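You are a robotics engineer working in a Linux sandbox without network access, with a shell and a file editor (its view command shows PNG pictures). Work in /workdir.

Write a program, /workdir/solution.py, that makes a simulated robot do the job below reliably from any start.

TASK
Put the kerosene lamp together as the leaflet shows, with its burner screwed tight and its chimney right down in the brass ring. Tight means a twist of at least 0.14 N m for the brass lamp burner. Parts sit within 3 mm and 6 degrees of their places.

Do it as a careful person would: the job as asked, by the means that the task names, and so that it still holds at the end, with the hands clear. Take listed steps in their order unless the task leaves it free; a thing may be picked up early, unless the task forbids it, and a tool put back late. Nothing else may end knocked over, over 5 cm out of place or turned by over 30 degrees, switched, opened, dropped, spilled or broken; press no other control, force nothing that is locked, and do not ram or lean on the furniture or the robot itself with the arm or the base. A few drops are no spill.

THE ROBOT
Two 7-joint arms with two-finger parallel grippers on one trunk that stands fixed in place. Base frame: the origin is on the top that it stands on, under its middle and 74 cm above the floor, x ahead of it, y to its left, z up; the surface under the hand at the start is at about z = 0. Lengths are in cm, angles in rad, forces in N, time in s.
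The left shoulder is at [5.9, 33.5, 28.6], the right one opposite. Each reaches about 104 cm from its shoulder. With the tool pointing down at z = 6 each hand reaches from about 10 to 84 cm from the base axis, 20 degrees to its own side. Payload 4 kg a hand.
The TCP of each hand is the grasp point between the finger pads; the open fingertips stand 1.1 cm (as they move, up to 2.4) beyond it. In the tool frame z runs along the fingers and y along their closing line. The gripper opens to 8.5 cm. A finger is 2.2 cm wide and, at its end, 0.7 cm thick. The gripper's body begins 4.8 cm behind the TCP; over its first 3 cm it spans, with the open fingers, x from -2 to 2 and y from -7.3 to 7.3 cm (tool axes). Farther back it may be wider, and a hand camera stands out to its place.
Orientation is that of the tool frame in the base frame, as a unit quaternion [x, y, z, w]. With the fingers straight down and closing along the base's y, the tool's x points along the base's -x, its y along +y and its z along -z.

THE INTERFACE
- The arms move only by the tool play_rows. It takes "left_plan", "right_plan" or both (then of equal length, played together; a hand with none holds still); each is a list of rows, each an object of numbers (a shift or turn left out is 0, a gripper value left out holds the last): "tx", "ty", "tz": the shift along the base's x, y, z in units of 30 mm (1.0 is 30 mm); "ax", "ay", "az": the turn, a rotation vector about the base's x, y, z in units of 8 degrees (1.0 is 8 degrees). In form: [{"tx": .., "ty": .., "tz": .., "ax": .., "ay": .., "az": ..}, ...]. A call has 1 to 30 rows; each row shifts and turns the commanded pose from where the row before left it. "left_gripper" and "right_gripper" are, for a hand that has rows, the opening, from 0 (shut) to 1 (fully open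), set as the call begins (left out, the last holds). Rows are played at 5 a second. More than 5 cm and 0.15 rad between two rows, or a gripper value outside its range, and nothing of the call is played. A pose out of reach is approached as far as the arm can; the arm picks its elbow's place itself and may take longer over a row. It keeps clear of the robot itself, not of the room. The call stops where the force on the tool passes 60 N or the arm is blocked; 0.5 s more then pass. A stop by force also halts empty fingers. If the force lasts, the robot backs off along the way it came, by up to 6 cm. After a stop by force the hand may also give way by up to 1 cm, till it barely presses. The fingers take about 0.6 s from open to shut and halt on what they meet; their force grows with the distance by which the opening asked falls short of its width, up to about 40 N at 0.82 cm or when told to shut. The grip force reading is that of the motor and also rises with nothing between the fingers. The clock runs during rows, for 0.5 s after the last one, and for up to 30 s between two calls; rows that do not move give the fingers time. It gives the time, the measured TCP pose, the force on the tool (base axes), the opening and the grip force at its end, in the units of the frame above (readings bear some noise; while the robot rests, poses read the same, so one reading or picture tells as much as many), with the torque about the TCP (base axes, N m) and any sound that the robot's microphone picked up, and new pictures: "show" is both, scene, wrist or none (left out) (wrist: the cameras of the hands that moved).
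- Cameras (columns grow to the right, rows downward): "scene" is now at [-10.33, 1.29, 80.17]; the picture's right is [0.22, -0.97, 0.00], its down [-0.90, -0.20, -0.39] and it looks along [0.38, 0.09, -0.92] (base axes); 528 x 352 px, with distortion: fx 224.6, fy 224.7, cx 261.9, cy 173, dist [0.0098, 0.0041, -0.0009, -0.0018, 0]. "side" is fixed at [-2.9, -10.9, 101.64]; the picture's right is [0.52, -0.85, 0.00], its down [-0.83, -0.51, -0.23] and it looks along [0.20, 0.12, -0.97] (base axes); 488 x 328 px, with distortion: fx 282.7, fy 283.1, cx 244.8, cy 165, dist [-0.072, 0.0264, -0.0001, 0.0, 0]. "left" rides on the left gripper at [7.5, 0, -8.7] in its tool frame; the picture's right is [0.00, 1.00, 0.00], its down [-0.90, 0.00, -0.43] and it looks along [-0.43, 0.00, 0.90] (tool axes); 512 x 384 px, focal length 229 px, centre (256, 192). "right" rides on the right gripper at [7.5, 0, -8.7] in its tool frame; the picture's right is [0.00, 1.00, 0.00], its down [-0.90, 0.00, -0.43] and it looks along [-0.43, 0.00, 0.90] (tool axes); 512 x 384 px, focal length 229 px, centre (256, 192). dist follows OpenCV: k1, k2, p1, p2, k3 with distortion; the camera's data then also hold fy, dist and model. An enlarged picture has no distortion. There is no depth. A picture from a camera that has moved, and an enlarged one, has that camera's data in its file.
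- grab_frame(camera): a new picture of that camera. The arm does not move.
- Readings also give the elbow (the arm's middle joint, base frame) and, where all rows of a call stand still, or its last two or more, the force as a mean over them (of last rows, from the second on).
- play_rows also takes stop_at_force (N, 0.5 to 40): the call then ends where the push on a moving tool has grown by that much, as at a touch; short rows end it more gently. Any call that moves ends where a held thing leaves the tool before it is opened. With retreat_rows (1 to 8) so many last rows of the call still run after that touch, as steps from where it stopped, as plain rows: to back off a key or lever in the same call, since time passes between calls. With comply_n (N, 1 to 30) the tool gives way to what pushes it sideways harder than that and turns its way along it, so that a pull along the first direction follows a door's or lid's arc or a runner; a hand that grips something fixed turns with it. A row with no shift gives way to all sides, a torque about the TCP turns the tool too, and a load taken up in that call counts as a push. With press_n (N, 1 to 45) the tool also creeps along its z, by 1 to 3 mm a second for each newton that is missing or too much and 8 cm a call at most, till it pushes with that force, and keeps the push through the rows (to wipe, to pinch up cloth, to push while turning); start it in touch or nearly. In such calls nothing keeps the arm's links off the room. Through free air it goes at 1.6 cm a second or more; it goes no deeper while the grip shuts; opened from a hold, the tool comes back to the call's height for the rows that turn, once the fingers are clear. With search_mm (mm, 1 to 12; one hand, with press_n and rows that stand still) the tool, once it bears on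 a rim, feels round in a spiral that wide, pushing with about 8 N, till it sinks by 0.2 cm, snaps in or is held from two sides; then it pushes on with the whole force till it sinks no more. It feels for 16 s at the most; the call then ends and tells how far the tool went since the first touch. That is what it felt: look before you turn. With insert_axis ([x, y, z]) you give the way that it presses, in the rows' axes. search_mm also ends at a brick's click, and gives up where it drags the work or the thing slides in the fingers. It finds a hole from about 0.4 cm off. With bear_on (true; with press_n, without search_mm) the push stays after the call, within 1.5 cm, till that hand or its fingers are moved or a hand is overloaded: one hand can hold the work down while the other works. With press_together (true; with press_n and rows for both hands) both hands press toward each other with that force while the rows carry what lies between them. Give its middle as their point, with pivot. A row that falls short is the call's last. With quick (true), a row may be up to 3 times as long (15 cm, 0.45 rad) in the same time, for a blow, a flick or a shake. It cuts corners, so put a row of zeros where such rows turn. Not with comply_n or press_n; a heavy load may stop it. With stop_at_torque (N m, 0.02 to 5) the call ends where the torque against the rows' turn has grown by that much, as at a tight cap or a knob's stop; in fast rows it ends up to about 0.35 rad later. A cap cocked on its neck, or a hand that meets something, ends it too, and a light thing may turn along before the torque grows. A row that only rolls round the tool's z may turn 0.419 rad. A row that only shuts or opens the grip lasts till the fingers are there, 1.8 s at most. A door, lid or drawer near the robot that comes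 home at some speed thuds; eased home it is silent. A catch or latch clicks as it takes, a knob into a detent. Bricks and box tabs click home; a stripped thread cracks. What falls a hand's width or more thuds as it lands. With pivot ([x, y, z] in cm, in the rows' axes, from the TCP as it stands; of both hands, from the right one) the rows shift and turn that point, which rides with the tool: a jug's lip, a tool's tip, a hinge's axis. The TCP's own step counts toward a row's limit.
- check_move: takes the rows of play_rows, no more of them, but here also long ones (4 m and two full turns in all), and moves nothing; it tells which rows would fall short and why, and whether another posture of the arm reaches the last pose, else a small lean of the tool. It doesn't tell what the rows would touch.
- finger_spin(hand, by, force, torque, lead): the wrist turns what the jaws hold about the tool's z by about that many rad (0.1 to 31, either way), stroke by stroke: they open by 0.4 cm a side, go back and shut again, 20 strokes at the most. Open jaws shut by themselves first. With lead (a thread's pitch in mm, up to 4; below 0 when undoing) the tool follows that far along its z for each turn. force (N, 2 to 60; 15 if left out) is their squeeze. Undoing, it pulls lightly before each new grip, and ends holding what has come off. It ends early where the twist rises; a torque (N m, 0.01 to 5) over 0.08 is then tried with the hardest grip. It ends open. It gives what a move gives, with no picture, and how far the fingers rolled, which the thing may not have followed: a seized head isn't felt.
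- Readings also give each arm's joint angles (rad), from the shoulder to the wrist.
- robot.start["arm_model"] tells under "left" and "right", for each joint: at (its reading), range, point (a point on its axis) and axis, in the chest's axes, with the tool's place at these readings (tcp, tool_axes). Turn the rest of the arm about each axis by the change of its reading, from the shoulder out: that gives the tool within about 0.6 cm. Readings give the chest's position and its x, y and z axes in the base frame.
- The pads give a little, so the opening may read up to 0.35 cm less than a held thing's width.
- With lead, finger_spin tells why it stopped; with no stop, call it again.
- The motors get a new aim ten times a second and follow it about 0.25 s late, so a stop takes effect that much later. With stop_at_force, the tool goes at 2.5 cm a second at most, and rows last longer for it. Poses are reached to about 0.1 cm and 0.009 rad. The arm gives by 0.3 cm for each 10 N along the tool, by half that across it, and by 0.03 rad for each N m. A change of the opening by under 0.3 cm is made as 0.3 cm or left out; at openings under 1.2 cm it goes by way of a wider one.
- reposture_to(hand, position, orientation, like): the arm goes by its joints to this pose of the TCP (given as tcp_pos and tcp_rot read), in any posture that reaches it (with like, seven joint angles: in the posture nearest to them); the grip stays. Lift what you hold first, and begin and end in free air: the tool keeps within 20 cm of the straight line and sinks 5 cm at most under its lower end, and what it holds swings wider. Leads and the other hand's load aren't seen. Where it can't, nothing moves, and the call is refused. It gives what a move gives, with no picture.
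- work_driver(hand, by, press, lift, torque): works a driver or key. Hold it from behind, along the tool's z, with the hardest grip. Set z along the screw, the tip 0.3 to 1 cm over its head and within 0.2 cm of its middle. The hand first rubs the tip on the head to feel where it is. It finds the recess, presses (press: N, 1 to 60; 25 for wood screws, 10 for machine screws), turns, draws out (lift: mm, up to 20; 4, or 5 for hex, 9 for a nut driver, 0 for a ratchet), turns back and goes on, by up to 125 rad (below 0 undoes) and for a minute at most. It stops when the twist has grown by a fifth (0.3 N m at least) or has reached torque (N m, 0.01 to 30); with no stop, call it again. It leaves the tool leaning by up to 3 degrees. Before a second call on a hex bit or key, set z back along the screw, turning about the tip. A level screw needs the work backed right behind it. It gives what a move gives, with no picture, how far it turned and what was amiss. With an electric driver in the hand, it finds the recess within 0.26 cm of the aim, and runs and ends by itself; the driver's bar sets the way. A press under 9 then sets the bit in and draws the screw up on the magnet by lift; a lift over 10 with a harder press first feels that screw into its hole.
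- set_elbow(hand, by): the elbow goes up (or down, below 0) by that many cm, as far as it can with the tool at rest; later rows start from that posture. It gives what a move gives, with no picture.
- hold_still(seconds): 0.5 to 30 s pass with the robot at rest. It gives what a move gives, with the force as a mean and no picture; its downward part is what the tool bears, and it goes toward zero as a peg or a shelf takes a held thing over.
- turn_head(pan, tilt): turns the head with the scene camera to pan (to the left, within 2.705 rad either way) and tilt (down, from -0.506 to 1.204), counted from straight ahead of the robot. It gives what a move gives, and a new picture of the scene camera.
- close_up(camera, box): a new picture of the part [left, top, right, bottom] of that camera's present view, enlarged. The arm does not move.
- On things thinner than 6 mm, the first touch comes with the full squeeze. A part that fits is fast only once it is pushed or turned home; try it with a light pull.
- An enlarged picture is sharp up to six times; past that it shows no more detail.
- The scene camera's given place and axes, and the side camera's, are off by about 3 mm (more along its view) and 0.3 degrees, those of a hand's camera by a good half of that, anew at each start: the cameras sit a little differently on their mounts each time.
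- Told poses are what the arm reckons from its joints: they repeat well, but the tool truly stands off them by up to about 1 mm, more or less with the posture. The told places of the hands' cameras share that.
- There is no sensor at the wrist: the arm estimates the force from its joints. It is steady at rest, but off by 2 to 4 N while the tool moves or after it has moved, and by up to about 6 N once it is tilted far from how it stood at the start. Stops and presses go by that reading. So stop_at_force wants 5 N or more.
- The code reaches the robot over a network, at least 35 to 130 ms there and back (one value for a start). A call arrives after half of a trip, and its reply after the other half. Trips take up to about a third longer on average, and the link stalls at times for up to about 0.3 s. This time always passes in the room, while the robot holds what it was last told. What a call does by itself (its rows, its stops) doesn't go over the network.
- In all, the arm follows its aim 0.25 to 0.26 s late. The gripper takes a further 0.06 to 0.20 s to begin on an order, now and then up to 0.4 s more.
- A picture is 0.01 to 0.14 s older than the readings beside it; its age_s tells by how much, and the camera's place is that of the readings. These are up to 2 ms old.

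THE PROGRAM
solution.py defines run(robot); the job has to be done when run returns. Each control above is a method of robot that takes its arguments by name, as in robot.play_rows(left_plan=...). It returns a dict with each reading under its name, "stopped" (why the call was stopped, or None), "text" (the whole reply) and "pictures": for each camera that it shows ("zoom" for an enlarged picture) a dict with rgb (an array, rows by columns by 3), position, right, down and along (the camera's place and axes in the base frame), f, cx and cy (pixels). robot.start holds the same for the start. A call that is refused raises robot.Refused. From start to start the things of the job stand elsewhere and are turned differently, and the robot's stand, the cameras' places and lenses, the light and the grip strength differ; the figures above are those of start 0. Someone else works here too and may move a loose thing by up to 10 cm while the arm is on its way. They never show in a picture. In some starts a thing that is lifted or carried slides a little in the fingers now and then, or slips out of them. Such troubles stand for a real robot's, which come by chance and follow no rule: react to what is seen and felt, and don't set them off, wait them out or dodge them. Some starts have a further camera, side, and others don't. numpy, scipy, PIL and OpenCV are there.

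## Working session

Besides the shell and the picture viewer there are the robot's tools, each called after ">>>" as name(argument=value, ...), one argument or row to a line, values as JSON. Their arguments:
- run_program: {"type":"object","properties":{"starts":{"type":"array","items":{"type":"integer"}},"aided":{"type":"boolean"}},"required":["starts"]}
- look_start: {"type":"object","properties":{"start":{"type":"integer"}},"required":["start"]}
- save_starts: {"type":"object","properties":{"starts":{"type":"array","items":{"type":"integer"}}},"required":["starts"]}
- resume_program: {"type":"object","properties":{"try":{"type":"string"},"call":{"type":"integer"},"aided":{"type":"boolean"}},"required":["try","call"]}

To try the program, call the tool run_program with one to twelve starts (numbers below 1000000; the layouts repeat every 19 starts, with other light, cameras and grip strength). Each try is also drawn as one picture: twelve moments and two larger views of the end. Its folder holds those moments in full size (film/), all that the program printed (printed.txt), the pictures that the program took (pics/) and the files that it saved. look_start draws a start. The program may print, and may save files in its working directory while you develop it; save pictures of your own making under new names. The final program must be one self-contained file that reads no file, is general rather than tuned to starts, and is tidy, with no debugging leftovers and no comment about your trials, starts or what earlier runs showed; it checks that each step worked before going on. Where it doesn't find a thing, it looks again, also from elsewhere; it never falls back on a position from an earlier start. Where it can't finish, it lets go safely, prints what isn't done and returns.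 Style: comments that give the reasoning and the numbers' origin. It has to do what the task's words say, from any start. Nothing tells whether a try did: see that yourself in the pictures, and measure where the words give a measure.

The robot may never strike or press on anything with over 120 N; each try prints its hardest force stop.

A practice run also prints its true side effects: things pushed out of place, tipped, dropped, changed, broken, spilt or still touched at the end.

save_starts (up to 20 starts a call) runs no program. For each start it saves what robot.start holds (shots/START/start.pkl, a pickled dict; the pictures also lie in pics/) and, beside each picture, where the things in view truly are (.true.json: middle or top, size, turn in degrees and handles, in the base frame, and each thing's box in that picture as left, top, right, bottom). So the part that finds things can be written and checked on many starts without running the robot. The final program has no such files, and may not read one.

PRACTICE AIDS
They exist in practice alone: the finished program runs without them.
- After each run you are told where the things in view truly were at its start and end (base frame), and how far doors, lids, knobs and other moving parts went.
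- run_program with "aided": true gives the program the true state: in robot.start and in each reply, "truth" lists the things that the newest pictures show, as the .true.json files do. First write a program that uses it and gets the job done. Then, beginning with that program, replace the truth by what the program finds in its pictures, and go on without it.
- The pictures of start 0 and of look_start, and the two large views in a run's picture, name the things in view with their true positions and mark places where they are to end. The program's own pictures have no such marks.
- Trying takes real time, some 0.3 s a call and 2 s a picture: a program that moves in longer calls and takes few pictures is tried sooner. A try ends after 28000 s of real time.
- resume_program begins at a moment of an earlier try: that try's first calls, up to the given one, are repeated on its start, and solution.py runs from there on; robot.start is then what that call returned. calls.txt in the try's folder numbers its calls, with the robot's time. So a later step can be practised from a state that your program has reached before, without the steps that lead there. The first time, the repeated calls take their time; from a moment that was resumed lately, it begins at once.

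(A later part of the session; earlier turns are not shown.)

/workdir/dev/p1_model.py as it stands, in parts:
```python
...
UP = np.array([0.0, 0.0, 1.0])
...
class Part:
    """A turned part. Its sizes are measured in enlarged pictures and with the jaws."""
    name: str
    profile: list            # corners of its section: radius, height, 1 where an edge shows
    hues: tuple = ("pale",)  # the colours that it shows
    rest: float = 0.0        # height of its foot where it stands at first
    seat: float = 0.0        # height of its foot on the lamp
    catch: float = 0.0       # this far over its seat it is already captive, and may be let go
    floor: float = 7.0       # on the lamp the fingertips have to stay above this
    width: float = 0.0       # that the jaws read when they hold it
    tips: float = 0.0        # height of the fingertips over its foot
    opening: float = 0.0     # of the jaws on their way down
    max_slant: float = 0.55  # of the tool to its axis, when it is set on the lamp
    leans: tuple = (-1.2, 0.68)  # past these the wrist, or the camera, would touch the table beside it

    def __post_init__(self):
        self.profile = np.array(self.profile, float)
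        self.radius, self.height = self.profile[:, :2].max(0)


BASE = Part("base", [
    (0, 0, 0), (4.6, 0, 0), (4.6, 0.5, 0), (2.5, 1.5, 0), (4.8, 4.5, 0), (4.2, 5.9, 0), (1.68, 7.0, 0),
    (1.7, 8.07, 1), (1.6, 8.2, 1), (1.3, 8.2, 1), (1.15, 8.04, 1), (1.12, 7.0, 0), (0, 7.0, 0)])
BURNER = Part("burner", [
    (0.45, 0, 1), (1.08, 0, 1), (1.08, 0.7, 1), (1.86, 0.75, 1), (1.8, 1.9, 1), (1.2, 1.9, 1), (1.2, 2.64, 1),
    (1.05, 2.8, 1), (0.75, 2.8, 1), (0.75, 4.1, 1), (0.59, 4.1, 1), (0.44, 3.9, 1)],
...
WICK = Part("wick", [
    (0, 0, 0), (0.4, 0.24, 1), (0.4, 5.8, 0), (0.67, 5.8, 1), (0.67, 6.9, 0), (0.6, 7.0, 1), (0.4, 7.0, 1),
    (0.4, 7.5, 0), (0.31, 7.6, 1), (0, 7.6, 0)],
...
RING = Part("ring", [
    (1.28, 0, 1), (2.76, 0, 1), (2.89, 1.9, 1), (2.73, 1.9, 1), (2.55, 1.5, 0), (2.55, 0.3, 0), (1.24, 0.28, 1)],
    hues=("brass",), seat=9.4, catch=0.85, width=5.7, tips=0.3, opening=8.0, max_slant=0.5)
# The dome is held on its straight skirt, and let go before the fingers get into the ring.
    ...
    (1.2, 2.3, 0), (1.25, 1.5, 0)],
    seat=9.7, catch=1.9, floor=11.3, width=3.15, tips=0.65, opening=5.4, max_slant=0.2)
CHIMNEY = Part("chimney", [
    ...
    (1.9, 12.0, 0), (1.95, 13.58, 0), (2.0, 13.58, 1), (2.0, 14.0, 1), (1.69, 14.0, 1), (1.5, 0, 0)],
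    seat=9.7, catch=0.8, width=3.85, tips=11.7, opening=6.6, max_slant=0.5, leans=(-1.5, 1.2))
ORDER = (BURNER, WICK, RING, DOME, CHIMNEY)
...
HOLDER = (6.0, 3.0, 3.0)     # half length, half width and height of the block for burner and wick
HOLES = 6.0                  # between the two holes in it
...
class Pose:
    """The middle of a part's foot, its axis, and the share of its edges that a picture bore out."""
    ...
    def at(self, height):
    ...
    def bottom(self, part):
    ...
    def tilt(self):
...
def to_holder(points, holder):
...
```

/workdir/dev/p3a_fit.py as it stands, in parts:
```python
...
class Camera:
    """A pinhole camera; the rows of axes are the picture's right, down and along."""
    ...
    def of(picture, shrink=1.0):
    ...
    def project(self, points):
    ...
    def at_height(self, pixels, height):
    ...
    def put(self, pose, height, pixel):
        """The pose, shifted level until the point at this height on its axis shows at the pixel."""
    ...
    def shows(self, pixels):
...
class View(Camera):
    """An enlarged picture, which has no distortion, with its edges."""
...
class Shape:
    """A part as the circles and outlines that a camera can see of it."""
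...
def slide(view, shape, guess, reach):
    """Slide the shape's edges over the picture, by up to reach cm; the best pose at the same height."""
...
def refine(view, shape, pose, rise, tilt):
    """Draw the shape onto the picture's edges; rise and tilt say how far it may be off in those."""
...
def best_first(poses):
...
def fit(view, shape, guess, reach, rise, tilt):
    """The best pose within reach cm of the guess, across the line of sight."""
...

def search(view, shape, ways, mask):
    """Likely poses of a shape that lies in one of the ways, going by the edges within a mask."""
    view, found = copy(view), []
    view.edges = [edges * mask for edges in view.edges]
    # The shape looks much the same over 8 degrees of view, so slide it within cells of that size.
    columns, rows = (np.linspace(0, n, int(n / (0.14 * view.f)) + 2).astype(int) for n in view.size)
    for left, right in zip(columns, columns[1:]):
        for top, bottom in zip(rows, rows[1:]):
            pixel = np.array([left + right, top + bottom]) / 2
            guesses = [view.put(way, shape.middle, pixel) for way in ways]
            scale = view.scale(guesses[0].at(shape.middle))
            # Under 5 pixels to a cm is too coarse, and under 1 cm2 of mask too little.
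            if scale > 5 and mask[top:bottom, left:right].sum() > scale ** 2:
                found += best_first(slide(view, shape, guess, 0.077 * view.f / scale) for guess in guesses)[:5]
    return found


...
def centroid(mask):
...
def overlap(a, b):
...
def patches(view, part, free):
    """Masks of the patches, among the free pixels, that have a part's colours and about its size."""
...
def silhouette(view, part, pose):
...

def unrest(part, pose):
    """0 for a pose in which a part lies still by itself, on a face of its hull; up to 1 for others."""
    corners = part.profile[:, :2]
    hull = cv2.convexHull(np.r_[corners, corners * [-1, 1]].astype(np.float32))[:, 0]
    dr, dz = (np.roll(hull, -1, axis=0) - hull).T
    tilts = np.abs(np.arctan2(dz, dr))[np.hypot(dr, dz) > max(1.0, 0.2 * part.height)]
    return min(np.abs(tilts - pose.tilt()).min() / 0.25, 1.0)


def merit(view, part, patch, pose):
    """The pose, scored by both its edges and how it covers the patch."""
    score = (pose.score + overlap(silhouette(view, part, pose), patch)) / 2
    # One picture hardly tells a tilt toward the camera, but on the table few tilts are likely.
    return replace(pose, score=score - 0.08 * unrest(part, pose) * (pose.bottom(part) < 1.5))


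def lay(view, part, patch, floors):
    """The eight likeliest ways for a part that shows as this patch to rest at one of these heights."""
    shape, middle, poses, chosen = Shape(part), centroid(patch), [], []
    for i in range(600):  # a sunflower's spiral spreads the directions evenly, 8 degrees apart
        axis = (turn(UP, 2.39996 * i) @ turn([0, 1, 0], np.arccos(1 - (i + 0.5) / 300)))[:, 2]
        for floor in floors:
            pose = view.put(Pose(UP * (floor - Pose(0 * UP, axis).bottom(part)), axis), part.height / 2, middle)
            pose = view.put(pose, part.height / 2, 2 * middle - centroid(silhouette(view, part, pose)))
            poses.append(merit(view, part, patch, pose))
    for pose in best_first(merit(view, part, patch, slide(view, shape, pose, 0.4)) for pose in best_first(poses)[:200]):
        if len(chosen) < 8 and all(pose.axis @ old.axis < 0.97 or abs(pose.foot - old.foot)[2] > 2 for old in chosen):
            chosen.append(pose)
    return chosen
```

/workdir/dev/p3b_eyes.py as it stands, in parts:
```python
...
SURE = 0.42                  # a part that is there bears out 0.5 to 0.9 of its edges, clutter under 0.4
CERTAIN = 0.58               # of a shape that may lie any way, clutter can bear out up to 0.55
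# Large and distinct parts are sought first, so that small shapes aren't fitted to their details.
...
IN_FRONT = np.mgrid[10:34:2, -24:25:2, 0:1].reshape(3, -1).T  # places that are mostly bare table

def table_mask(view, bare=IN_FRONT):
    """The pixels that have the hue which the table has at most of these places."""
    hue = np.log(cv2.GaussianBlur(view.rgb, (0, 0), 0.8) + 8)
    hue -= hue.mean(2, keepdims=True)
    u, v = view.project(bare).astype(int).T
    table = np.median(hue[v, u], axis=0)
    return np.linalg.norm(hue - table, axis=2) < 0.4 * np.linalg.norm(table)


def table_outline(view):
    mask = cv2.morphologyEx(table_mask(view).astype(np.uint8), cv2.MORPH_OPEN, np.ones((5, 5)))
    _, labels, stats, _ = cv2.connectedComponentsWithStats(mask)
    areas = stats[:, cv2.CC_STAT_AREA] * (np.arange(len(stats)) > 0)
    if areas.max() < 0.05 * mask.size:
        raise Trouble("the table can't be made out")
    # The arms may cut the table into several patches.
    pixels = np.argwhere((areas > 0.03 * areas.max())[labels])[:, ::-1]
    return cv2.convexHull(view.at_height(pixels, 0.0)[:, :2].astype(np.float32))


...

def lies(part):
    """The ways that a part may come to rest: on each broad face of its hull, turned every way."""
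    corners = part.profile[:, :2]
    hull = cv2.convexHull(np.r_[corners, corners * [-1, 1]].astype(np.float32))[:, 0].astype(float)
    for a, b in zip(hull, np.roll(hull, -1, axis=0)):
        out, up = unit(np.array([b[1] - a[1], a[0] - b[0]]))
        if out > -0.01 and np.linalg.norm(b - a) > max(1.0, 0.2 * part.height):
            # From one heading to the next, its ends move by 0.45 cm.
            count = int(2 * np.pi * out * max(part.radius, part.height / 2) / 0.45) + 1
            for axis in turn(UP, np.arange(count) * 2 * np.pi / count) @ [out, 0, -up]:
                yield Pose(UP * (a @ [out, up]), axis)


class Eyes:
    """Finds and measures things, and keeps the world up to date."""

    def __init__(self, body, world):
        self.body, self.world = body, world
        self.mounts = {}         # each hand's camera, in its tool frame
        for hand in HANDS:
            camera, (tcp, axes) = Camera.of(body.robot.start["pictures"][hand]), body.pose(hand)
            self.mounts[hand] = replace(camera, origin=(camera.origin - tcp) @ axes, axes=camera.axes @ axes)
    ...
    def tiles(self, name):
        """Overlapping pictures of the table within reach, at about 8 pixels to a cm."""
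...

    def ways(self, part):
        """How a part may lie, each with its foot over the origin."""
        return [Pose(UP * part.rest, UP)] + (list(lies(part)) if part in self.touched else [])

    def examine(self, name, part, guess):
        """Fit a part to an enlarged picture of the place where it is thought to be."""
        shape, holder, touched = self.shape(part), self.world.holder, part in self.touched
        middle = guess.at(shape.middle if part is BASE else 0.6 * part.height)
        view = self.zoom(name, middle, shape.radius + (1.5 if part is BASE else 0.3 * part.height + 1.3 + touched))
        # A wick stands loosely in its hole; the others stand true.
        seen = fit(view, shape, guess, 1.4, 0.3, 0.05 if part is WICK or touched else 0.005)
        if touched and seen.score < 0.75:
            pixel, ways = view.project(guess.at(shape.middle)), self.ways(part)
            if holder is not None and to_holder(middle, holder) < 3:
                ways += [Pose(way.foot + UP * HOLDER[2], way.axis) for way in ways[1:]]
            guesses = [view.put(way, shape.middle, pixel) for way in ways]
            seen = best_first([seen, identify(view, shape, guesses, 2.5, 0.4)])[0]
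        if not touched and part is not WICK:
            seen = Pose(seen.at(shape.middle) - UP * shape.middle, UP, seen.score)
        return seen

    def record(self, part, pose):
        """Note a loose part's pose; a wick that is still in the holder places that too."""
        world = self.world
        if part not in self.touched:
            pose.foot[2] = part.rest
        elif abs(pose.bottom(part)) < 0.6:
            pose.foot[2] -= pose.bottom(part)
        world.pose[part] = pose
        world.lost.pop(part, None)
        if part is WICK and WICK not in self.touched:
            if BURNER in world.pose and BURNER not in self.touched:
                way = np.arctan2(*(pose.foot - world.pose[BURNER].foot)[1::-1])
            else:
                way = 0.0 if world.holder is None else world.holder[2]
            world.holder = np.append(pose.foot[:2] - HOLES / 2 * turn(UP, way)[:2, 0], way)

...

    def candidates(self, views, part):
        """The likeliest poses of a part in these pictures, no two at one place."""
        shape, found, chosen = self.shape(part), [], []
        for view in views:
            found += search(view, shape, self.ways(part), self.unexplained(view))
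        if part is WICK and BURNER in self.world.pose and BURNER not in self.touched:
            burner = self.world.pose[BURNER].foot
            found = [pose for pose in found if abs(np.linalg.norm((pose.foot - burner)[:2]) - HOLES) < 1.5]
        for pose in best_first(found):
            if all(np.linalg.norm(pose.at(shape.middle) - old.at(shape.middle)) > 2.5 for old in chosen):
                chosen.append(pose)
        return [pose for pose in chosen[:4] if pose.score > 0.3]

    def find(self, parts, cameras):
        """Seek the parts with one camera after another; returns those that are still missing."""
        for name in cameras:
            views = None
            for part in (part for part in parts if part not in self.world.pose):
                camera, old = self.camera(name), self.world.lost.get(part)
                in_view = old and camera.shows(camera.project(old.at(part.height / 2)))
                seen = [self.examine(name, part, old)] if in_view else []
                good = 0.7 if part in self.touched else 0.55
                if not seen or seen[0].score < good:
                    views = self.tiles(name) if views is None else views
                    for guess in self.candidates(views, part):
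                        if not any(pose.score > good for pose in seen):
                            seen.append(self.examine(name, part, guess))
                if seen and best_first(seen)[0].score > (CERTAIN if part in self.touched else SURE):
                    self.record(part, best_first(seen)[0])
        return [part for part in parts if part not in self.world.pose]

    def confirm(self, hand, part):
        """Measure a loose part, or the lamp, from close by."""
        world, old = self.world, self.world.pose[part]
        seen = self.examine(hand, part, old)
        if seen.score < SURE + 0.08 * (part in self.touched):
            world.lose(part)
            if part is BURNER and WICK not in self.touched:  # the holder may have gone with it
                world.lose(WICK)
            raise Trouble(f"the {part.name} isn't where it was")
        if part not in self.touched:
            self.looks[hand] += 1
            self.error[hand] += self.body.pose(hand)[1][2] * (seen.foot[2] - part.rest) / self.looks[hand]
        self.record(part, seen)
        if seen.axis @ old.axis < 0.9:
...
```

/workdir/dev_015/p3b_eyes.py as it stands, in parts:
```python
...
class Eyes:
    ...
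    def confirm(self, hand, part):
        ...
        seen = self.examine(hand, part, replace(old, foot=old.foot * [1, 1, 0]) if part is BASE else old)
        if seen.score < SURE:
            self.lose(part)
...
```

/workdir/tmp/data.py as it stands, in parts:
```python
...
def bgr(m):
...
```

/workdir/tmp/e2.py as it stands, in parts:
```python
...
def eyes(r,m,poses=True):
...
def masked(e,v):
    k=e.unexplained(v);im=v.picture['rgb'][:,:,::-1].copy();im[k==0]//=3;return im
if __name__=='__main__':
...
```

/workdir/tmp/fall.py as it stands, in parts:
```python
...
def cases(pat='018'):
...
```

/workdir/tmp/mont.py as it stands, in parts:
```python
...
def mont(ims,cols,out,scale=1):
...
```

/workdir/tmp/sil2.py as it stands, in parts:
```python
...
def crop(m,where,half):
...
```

```bash
cd /workdir/dev; python - <<'EOF'
s=open('p1_model.py').read()
s=s.replace('''    hues: tuple = ("pale",)  # the colours that it shows
''','''    hues: tuple = ("pale",)  # the colours that it shows
    tilts: tuple = (0.0, np.pi)  # at which it lies still: on the faces of its hull that bear its weight
''')
s=s.replace('''    hues=("brass",), rest=2.3, seat=8.15, catch=0.25, width=3.75, tips=0.9, opening=6.0)''','''    ("brass",), (0.0, 0.76, 2.02, np.pi), rest=2.3, seat=8.15, catch=0.25, width=3.75, tips=0.9, opening=6.0)''')
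s=s.replace('''    hues=("pale", "brass"), rest=0.6, seat=5.8, catch=3.5, floor=11.6, width=1.35, tips=5.3, opening=3.6, max_slant=0.9)''','''    ("pale", "brass"), (1.52,), rest=0.6, seat=5.8, catch=3.5, floor=11.6, width=1.35, tips=5.3, opening=3.6,
    max_slant=0.9)''')
s=s.replace('''    hues=("brass",), seat=9.4,''','''    ("brass",), seat=9.4,''')
s=s.replace('''    seat=9.7, catch=1.9,''','''    ("pale",), (0.0, 1.73, np.pi), seat=9.7, catch=1.9,''')
s=s.replace('''    seat=9.7, catch=0.8, width=3.85, tips=11.7, opening=6.6, max_slant=0.5, leans=(-1.5, 1.2))''','''    ("pale",), (0.0, 1.76, np.pi), seat=9.7, catch=0.8, width=3.85, tips=11.7, opening=6.6, max_slant=0.5,
    leans=(-1.5, 1.2))''')
open('p1_model.py','w').write(s)

s=open('p3a_fit.py').read()
a=s.index('def unrest(');b=s.index('def lay(')
s=s[:a]+'''def merit(view, part, patch, pose):
    """The pose, scored by both its edges and how it covers the patch."""
    score = (pose.score + overlap(silhouette(view, part, pose), patch)) / 2
    if pose.bottom(part) < 1.5:  # one picture hardly tells a tilt toward the camera, but few are likely
        score -= 0.08 * min(np.abs(pose.tilt() - part.tilts).min() / 0.25, 1.0)
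    # Standing, steel and glass show the table's own hue, and only their edges tell.
    return replace(pose, score=max(score, pose.score * (pose.tilt() < 0.14)))


'''+s[b:]
s=s.replace('''def search(view, shape, ways, mask):
    """Likely poses of a shape that lies in one of the ways, going by the edges within a mask."""''','''def search(view, shape, heights, mask):
    """Likely poses of a shape that stands at one of the heights, going by the edges within a mask."""''')
s=s.replace('''guesses = [view.put(way, shape.middle, pixel) for way in ways]
            scale''','''guesses = [view.put(Pose(UP * height, UP), shape.middle, pixel) for height in heights]
            scale''')
s=s.replace("found += best_first(slide(view, shape, guess, 0.077 * view.f / scale) for guess in guesses)[:5]","found += [slide(view, shape, guess, 0.077 * view.f / scale) for guess in guesses]")
open('p3a_fit.py','w').write(s)

s=open('p3b_eyes.py').read()
a=s.index('def lies(part)');b=s.index('class Eyes')
s=s[:a]+s[b:]
a=s.index('    def ways(self');b=s.index('    def record(self')
s=s[:a]+'''    def examine(self, name, part, guess):
        """Fit a part to an enlarged picture of the place where it is thought to be."""
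        shape, touched = self.shape(part), part in self.touched
        middle = guess.at(shape.middle if part is BASE else 0.6 * part.height)
        view = self.zoom(name, middle, shape.radius + (1.5 if part is BASE else 0.3 * part.height + 1.3 + 1.5 * touched))
        # A wick stands loosely in its hole; the others stand true.
        seen = fit(view, shape, guess, 1.4, 0.3, 0.05 if part is WICK or touched else 0.005)
        if touched:
            return self.fallen(view, part, middle, seen)
        return seen if part is WICK else Pose(seen.at(shape.middle) - UP * shape.middle, UP, seen.score)

    def fallen(self, view, part, middle, expected):
        """The pose of a part that lies any way near this middle; expected is a first fit of it."""
        shape, coarse, holder = Shape(part), view.coarse(middle), self.world.holder
        patch = min(patches(coarse, part, self.free(coarse, part)), default=None,
                    key=lambda patch: np.linalg.norm(centroid(patch) - coarse.project(middle)))
        by_holder = holder is not None and to_holder(middle * [1, 1, 0], holder) < 2
        standing = [view.put(Pose(UP * z, UP), 0.6 * part.height, view.project(middle)) for z in {0, part.rest * by_holder}]
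        poses = [expected] + [fit(view, shape, guess, 2.0, 0.2, 0.05) for guess in standing]
        if patch is not None:
            poses += [refine(view, shape, refine(coarse, shape, guess, 0.2, 0.15), 0.2, 0.1)
                      for guess in lay(coarse, part, patch, [0.0, HOLDER[2] - 0.2] if by_holder else [0.0])]
            poses = [merit(coarse, part, patch, pose) for pose in poses]
        return max(poses, key=lambda pose: pose.score + 0.02 * (pose is poses[0]) + 0.1 * min(pose.bottom(part), 0))

'''+s[b:]
a=s.index('    def candidates(self');b=s.index('    def confirm(self')
s=s[:a]+'''    def candidates(self, views, part):
        """The likeliest places of a part in these pictures, as standing poses, no two at one place."""
        world, shape, touched, found, chosen = self.world, self.shape(part), part in self.touched, [], []
        for view in views:
            free = self.free(view, part)
            found += search(view, shape, {part.rest, part.rest * (not touched)}, things(view, free))
            for patch in patches(view, part, free) if touched else ():
                place = view.at_height(centroid(patch), 1.5)
                away = np.linalg.norm(place - world.lost[part].foot) if part in world.lost else 0.0
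                found.append(Pose(place - UP * 0.6 * part.height, UP, 0.4 + 0.3 * np.exp(-away / 20)))
        if part is WICK and BURNER in world.pose and BURNER not in self.touched:
            burner = world.pose[BURNER].foot
            found = [pose for pose in found if abs(np.linalg.norm((pose.foot - burner)[:2]) - HOLES) < 1.5]
        for pose in best_first(found):
            if all(np.linalg.norm(pose.at(shape.middle) - old.at(shape.middle)) > 2.5 for old in chosen):
                chosen.append(pose)
        return [pose for pose in chosen[:4 + 2 * touched] if pose.score > 0.3]

    def find(self, parts, cameras):
        """Seek the parts with one camera after another; returns those that are still missing."""
        for name in cameras:
            views = None
            for part in (part for part in parts if part not in self.world.pose):
                camera, old = self.camera(name), self.world.lost.get(part)
                in_view = old and camera.shows(camera.project(old.at(part.height / 2)))
                seen = [self.examine(name, part, old)] if in_view else []
                if not seen or seen[0].score < CERTAIN:
                    views = self.tiles(name) if views is None else views
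                    for guess in self.candidates(views, part):
                        if not any(pose.score > CERTAIN for pose in seen):
                            seen.append(self.examine(name, part, guess))
                if seen and best_first(seen)[0].score > SURE:
                    self.record(part, best_first(seen)[0])
        return [part for part in parts if part not in self.world.pose]

'''+s[b:]
s=s.replace("if seen.score < SURE + 0.08 * (part in self.touched):","if seen.score < SURE:")
s=s.replace("CERTAIN = 0.58               # of a shape that may lie any way, clutter can bear out up to 0.55","CERTAIN = 0.55               # good enough to look no further")
a=s.index('def table_outline')
s=s[:a]+'''def things(view, free):
    """A mask of the free pixels at and round whatever isn't bare table."""
    if not free.any():
        return free
    # The steel dome mirrors the table's hue, but is lighter or darker than what is round it.
    grey = view.rgb.mean(2).astype(np.uint8)
    mask = ~table_mask(view, free) | (np.abs(np.log((grey + 8.0) / (cv2.medianBlur(grey, 51) + 8.0))) > 0.2)
    # The joints between the table's planks are too thin to stay.
    return cv2.dilate(cv2.morphologyEx(np.uint8(mask & free), cv2.MORPH_OPEN, np.ones((3, 3))), np.ones((9, 9)))


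'''+s[a:]
a=s.index('def table_mask');b=s.index('def things')
s=s[:a]+'''def table_mask(view, bare=None):
    """The pixels that have the hue which the table has in most of the mask bare, or in front."""
    hue = np.log(cv2.GaussianBlur(view.rgb, (0, 0), 0.8) + 8)
    hue -= hue.mean(2, keepdims=True)
    table = np.median(hue[tuple(view.project(IN_FRONT).astype(int).T[::-1]) if bare is None else bare], axis=0)
    return np.linalg.norm(hue - table, axis=2) < 0.4 * np.linalg.norm(table)


'''+s[b:]
open('p3b_eyes.py','w').write(s)
EOF
cd ../tmp; sed -i "s/k=e.unexplained(v)/k=things(v,e.free(v,BASE))/" e2.py
cat > far.py <<'EOF'
from sil2 import *
half=int(sys.argv[1]);ims=[]
for ci,c in enumerate(cases()):
    if ci%2!=half: continue
    part=c['part'];o=[]
    for kind in ('head','wrist','close'):
      for ms in ([c[kind][-6:]] if kind!='close' else [[m] for m in c[kind]]):
        if not ms: continue
        e=eyes(c['run'],ms[0]);e.world.pose.pop(part,None);e.touched=set(ORDER);e.world.lost.setdefault(part,Pose(c['c']*[1,1,0]+[6,5,0],UP));n=[0]
        def zoom(name,point,half):
            n[0]+=1
            if kind=='close': return View(ms[0]['pic'])
            m=min(ms,key=lambda m:np.abs(Camera.of(m['pic']).project(point)/Camera.of(m['pic']).size-.5).max());return crop(m,point,half) or View(m['pic'])
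        e.zoom=zoom;e.tiles=lambda name:[View(m['pic']) for m in ms];e.camera=lambda name:Camera.of(ms[0]['pic']);t0=time.time()
        if kind=='close':
            p=e.examine('x',part,Pose(c['c']*[1,1,0]+[.5,-.5,0]-UP*(part.height*.6-1.5),UP));im=bgr(ms[0]);v=View(ms[0]['pic'])
            cs,_=cv2.findContours(silhouette(v,part,p).astype(np.uint8),cv2.RETR_EXTERNAL,cv2.CHAIN_APPROX_NONE);cv2.drawContours(im,cs,-1,(0,0,255),2);cv2.circle(im,tuple(v.project(p.at(part.height)).astype(int).tolist()),6,(0,255,0),-1)
            if part is not RING and ms[0] is c['close'][0]: ims.append(im)
        else: e.find([part],['x']);p=e.world.pose.get(part)
        o.append(f'{kind[0]} n{n[0]} '+('-' if p is None else '%.2f t%3.0f e%.1f'%(p.score,np.degrees(p.tilt()),np.linalg.norm(p.at(part.height/2)-c['c']))))
    print(c['run'],'%-7s %3d'%(part.name,c['tilt']),' | '.join('%-22s'%x for x in o),flush=True)
mont(ims,6,f'{"ab"[half]}.png',.45)
EOF
(OMP_NUM_THREADS=1 python far.py 0 > o0 & OMP_NUM_THREADS=1 python far.py 1 >o1; wait); cat o0 o1 | sort -k2,2 -s
```

```text
018_24 burner  116 h n7 0.53 t114 e0.5    | w n2 0.43 t114 e54.8   | c n1 0.64 t114 e0.2    | c n1 0.64 t114 e0.2   
018_19 burner  116 h n1 0.59 t115 e0.7    | w n5 -                 | c n1 0.58 t114 e0.1    | c n1 0.60 t113 e0.1   
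018_21 burner    0 h n5 -                 | w n7 -                 | c n1 0.16 t  1 e0.3    | c n1 0.15 t  2 e0.2   
018_26 burner   43 h n7 0.55 t 43 e0.1    | w n2 0.67 t 43 e0.1    | c n1 0.80 t 43 e0.3    | c n1 0.75 t 43 e0.2   
018_27 burner  116 h n6 0.52 t114 e0.7    | w n6 -                 | c n1 0.58 t114 e0.2    | c n1 0.57 t113 e0.2   
018_33 burner  116 h n7 -                 | w n2 0.63 t117 e0.1    | c n1 0.56 t113 e0.1    | c n1 0.59 t114 e0.1   
018_34 burner   24 h n1 0.73 t 22 e0.3    | w n5 -                 | c n1 0.81 t 23 e0.2    | c n1 0.77 t 23 e0.2   
018_37 burner  116 h n7 0.49 t112 e0.8    | w n6 0.42 t110 e20.6   | c n1 0.57 t113 e0.2    | c n1 0.55 t113 e0.2   
018_19 chimney 101 h n1 0.70 t102 e0.9    | w n1 -                 | c n1 0.70 t101 e0.3    | c n1 0.69 t105 e0.4   
018_24 chimney 101 h n1 0.64 t 99 e0.9    | w n2 0.70 t100 e0.3    | c n1 0.71 t100 e0.4    | c n1 0.72 t101 e0.4   
018_26 chimney   0 h n1 0.74 t  1 e0.5    | w n1 0.55 t  1 e0.3    | c n1 0.79 t  0 e0.2    | c n1 0.83 t  0 e0.1   
018_27 chimney 101 h n2 -                 | w n1 0.60 t 96 e0.5    | c n1 0.71 t101 e0.4    | c n1 0.63 t 97 e0.2   
018_28 chimney 101 h n1 0.72 t101 e0.2    | w n2 0.61 t106 e0.9    | c n1 0.74 t103 e0.4   
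018_33 chimney 101 h n1 0.72 t 98 e0.1    | w n2 0.42 t142 e9.5    | c n1 0.76 t100 e0.2    | c n1 0.72 t100 e0.1   
018_37 chimney 101 h n1 0.79 t 99 e0.6    | w n1 -                 | c n1 0.70 t101 e0.5    | c n1 0.72 t104 e0.3   
018_32 chimney  34 h n1 0.57 t145 e1.5    | w n0 -                 | c n1 0.38 t  8 e0.8   
018_20 dome     99 h n1 0.59 t 98 e0.5    | w n1 0.60 t101 e0.2    | c n1 0.68 t 99 e0.5    | c n1 0.67 t 98 e0.4   
018_26 dome      0 h n1 0.59 t  0 e0.3    | w n3 0.50 t  3 e0.3    | c n1 0.53 t  1 e0.3    | c n1 0.57 t  1 e0.2   
018_27 dome     99 h n2 0.70 t100 e0.6    | w n2 0.62 t100 e0.3    | c n1 0.49 t 91 e0.5    | c n1 0.62 t102 e0.3   
018_28 dome      0 h n2 -                 | w n1 0.67 t  0 e0.1    | c n1 0.58 t  0 e0.1    | c n1 0.65 t  0 e0.1   
018_33 dome     99 h n1 0.70 t 99 e0.1    | w n4 -                 | c n1 0.62 t 97 e0.5    | c n1 0.64 t100 e0.2   
018_19 ring      0 h n1 0.77 t  1 e0.9    | w n1 0.69 t  0 e0.1    | c n1 0.91 t  0 e0.4    | c n1 0.91 t  0 e0.4   
018_21 ring     28 h n1 0.81 t178 e15.7   | w n1 0.81 t179 e16.2   | c n1 0.71 t172 e16.3   | c n1 0.52 t180 e16.2  
018_23 ring      0 h n1 0.75 t  0 e0.4    | w n1 0.74 t  0 e0.5    | c n1 0.91 t  0 e0.1    | c n1 0.93 t  0 e0.1   
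018_27 ring      0 h n1 0.67 t  2 e0.7    | w n2 -                 | c n1 0.92 t  0 e0.3    | c n1 0.92 t  0 e0.3   
018_33 ring      0 h n1 0.81 t  1 e0.2    | w n1 0.79 t  1 e0.2    | c n1 0.92 t  0 e0.3    | c n1 0.91 t  0 e0.2   
018_37 ring      0 h n1 0.71 t  1 e0.7    | w n1 0.64 t  1 e0.3    | c n1 0.90 t  0 e0.3    | c n1 0.90 t  0 e0.4   
018_24 ring      0 h n1 0.79 t  1 e0.6    | w n1 0.60 t  1 e0.8    | c n1 0.90 t  0 e0.2    | c n1 0.91 t  0 e0.3   
018_27 wick     87 h n6 -                 | w n1 0.63 t 88 e0.2    | c n1 0.79 t 87 e0.2    | c n1 0.80 t 86 e0.2   
018_32 wick     87 h n1 0.75 t 85 e0.3    | w n2 -                 | c n1 0.80 t 88 e0.2    | c n1 0.81 t 87 e0.2   
018_33 wick     52 h n1 0.56 t163 e4.1    | w n1 0.64 t147 e1.6    | c n1 0.56 t145 e2.2    | c n1 0.54 t136 e1.0   
018_19 wick     87 h n1 0.60 t123 e1.8    | w n2 -                 | c n1 0.76 t 88 e0.3    | c n1 0.75 t 89 e0.2   
018_20 wick     87 h n1 0.73 t116 e4.4    | w n1 0.65 t 90 e0.3    | c n1 0.73 t 86 e1.1    | c n1 0.74 t 86 e0.2   
018_24 wick     87 h n3 0.69 t 89 e0.3    | w n1 0.72 t 87 e0.5    | c n1 0.75 t 86 e0.2    | c n1 0.74 t 85 e0.4   
018_28 wick     87 h n0 -                 | w n4 -                 | c n1 0.74 t 89 e0.3    | c n1 0.72 t 89 e0.3   
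018_37 wick     87 h n1 0.64 t106 e4.0    | w n1 0.55 t 95 e0.6    | c n1 0.73 t 86 e0.3    | c n1 0.72 t 89 e0.8   
```

View /workdir/tmp/a.png

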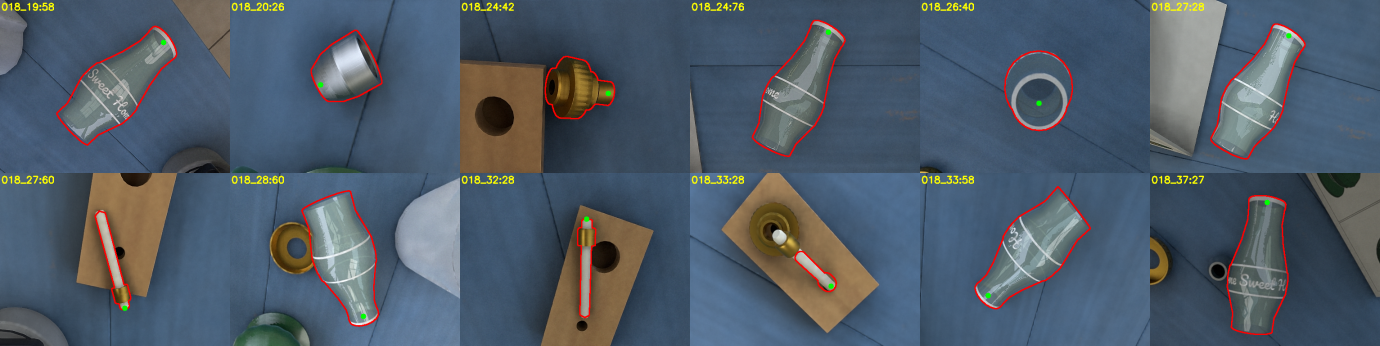

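View /workdir/tmp/b.png

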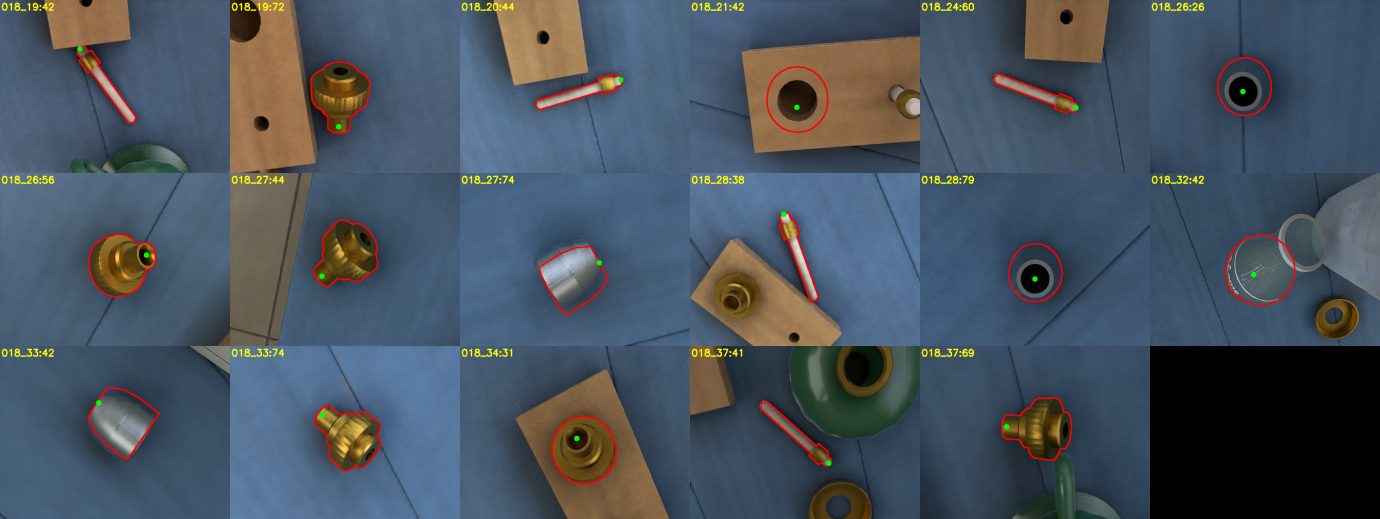

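```bash
cd /workdir; grep -n "\.width\|\.tips\|\.opening\|grip_pose" dev/p1_model.py dev/p2_body.py dev/p3a_fit.py dev/p3b_eyes.py dev/hooks.py dev/drops.py tmp/offplan.py tmp/offlie.py | cut -c1-170; cat tmp/offplan.py tmp/offlie.py; grep -n "" runs/019_start47/calls.txt | sed -n 150,235p | awk '{printf "%s ",$0} NR%6==0{print ""}'
```

```text
dev/p1_model.py:169:def grip_pose(part, pose, axes, floor):
dev/p1_model.py:171:    band, along = pose.at(part.tips + BITE), axes[..., 2]
dev/p1_model.py:174:    return band + corner * lack / corner[..., 2:] + along * (BITE - fingertip(part.width))
dev/p2_body.py:153:                hanging = places[:, None] - np.outer(np.linspace(0, load.tips + 2.5, 5), UP)
dev/p3b_eyes.py:240:            band, closing = guess.at(part.tips + BITE), self.body.pose(hand)[1][:, 1]
import sys,pickle,json,glob,time;sys.path.insert(0,'/workdir')
import solution as S
from solution import *
np.set_printoptions(precision=2,suppress=True,linewidth=200)
N={BASE:'green lamp base',BURNER:'brass lamp burner',WICK:'lamp wick',RING:'brass chimney ring',DOME:'steel flame dome',CHIMNEY:'glass lamp chimney'}
def truth(i):
    T={}
    for f in glob.glob(f'/workdir/shots/{i}/pics/*.true.json'):
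        for t in json.load(open(f))['things']: T[t['name']]=t
    return T
def world(i):
    s=pickle.load(open(f'/workdir/shots/{i}/start.pkl','rb'));T=truth(i)
    w=World({h:Arm(s,h) for h in HANDS})
    for p,n in N.items():
        t=T[n];c=np.array(t['centre'],float);c[2]=p.rest
        if p is BASE:c[:2]+=1.7*np.array([np.cos(np.radians(t['yaw'])),np.sin(np.radians(t['yaw']))])
        w.pose[p]=Pose(c,UP)
    b,k=w.pose[BURNER].foot,w.pose[WICK].foot
    w.holder=np.append((b+k)[:2]/2,np.arctan2(*(k-b)[1::-1]))
    t=T['leaflet'];a=np.radians(t['yaw']+90);w.leaflet=np.array([t['centre'][0]-9.65*np.cos(a),t['centre'][1]-9.65*np.sin(a),a])
    w.table=table_outline(View(s['pictures']['scene']))
    mounts={}
    for hand in HANDS:
        camera=Camera.of(s['pictures'][hand]);tcp,axes=np.array(s[hand+'_tcp_pos']),Rotation.from_quat(s[hand+'_tcp_rot']).as_matrix()
        mounts[hand]=replace(camera, origin=(camera.origin - tcp) @ axes, axes=camera.axes @ axes)
    return w,Planner(w,mounts)
if __name__=='__main__':
  for p in ORDER:
    L=list(lies(p));u={}
    for q in L:u.setdefault((round(q.foot[2],2),round(q.axis[2],2)),[]).append(q)
    print(p.name,{k:len(v) for k,v in u.items()})
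  for i in range(19):
    w,P=world(i);o=[];t0=time.time()
    for p in ORDER:
        try: ax,l=P.picking(p,[]);o.append('%s:%s%+.2f%s'%(p.name,l.hand[0],slant(ax),'' if l.for_lamp else ' RELAY'))
        except Trouble as e:o.append(p.name+':NONE')
        w.pose.pop(p);w.fitted[p]=p.seat
        if p is BURNER: o.append('screw:%s %.1f'%P.strokes()[::2])
    print(i,*o,'%.1fs'%(time.time()-t0))
from offplan import *
rng=np.random.default_rng(0)
from collections import Counter
for p in ORDER:
    L=list(lies(p));u={}
    for q in L:u.setdefault(round(q.axis[2],2),[]).append(q)
    for k,v in u.items():
        C=Counter()
        for i in range(19):
            w,P=world(i);q=v[rng.integers(len(v))]
            for _ in range(100):
                xy=w.pose[p].foot*[1,1,0]+np.r_[rng.normal(0,5,2),0];old=w.pose.pop(p)
                ps=Pose(q.foot+xy-q.axis*[1,1,0]*p.height/2,q.axis)
                good=w.distance(np.array([ps.at(0),ps.at(p.height/2),ps.at(p.height)])).min()>p.radius
                w.pose[p]=old
                if good:break
            w.pose[p]=ps
            try:
                ax,l=P.picking(p,[]);r='lean%+.1f'%slant(ax)
                if not l.for_lamp:
                    w.pose.pop(p);P.putting_down(l,heading(ax));r+='>%.1f'%abs(l.slant()-l.lean_down())
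            except Trouble as e:r=str(e)[:12]
            C[r]+=1
        print(p.name,k,dict(C))
150:150 268.6 s play_rows 151:151 270.6 s play_rows 152:152 272.8 s play_rows 153:153 272.8 s close_up 154:154 273.0 s close_up 155:155 274.7 s play_rows 
156:156 278.8 s play_rows 157:157 278.9 s close_up 158:158 280.2 s play_rows 159:159 281.4 s play_rows 160:160 281.4 s close_up 161:161 284.4 s play_rows 
162:162 284.5 s close_up 163:163 285.6 s play_rows 164:164 285.7 s close_up 165:165 287.9 s play_rows 166:166 289.6 s play_rows 167:167 291.1 s play_rows 
168:168 292.5 s play_rows 169:169 295.5 s play_rows 170:170 295.6 s close_up 171:171 296.1 s close_up 172:172 296.2 s close_up 173:173 296.3 s close_up 
174:174 296.4 s close_up 175:175 296.5 s close_up 176:176 296.6 s close_up 177:177 296.8 s close_up 178:178 296.9 s close_up 179:179 296.9 s close_up 
180:180 327.0 s close_up 181:181 327.6 s close_up 182:182 328.1 s close_up 183:183 328.6 s close_up 184:184 332.4 s play_rows 185:185 337.4 s play_rows 
186:186 337.4 s close_up 187:187 339.4 s play_rows 188:188 339.4 s close_up 189:189 343.5 s play_rows 190:190 345.2 s play_rows 191:191 347.2 s play_rows 
192:192 347.2 s close_up 193:193 349.9 s play_rows 194:194 355.9 s play_rows 195:195 358.2 s play_rows 196:196 358.3 s close_up 197:197 364.8 s play_rows 
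198:198 364.9 s close_up 199:199 367.3 s play_rows 200:200 369.6 s play_rows 201:201 370.6 s play_rows 202:202 371.8 s play_rows 203:203 377.9 s play_rows 
204:204 378.0 s close_up 205:205 378.4 s close_up 206:206 378.5 s close_up 207:207 378.6 s close_up 208:208 378.7 s close_up 209:209 378.8 s close_up 
210:210 378.8 s close_up 211:211 378.9 s close_up 212:212 379.0 s close_up 213:213 379.1 s close_up 214:214 402.7 s close_up 215:215 405.8 s play_rows 
216:216 405.8 s close_up 217:217 407.2 s play_rows 218:218 407.3 s close_up 219:219 409.9 s play_rows 220:220 411.6 s play_rows 221:221 413.6 s play_rows 
222:222 420.2 s play_rows 223:223 422.6 s play_rows 224:224 422.7 s close_up 225:225 422.8 s close_up 226:226 424.7 s play_rows 227:227 430.4 s play_rows 
228:228 431.6 s play_rows 229:229 432.8 s play_rows 230:230 432.8 s close_up 231:231 438.3 s play_rows 
```

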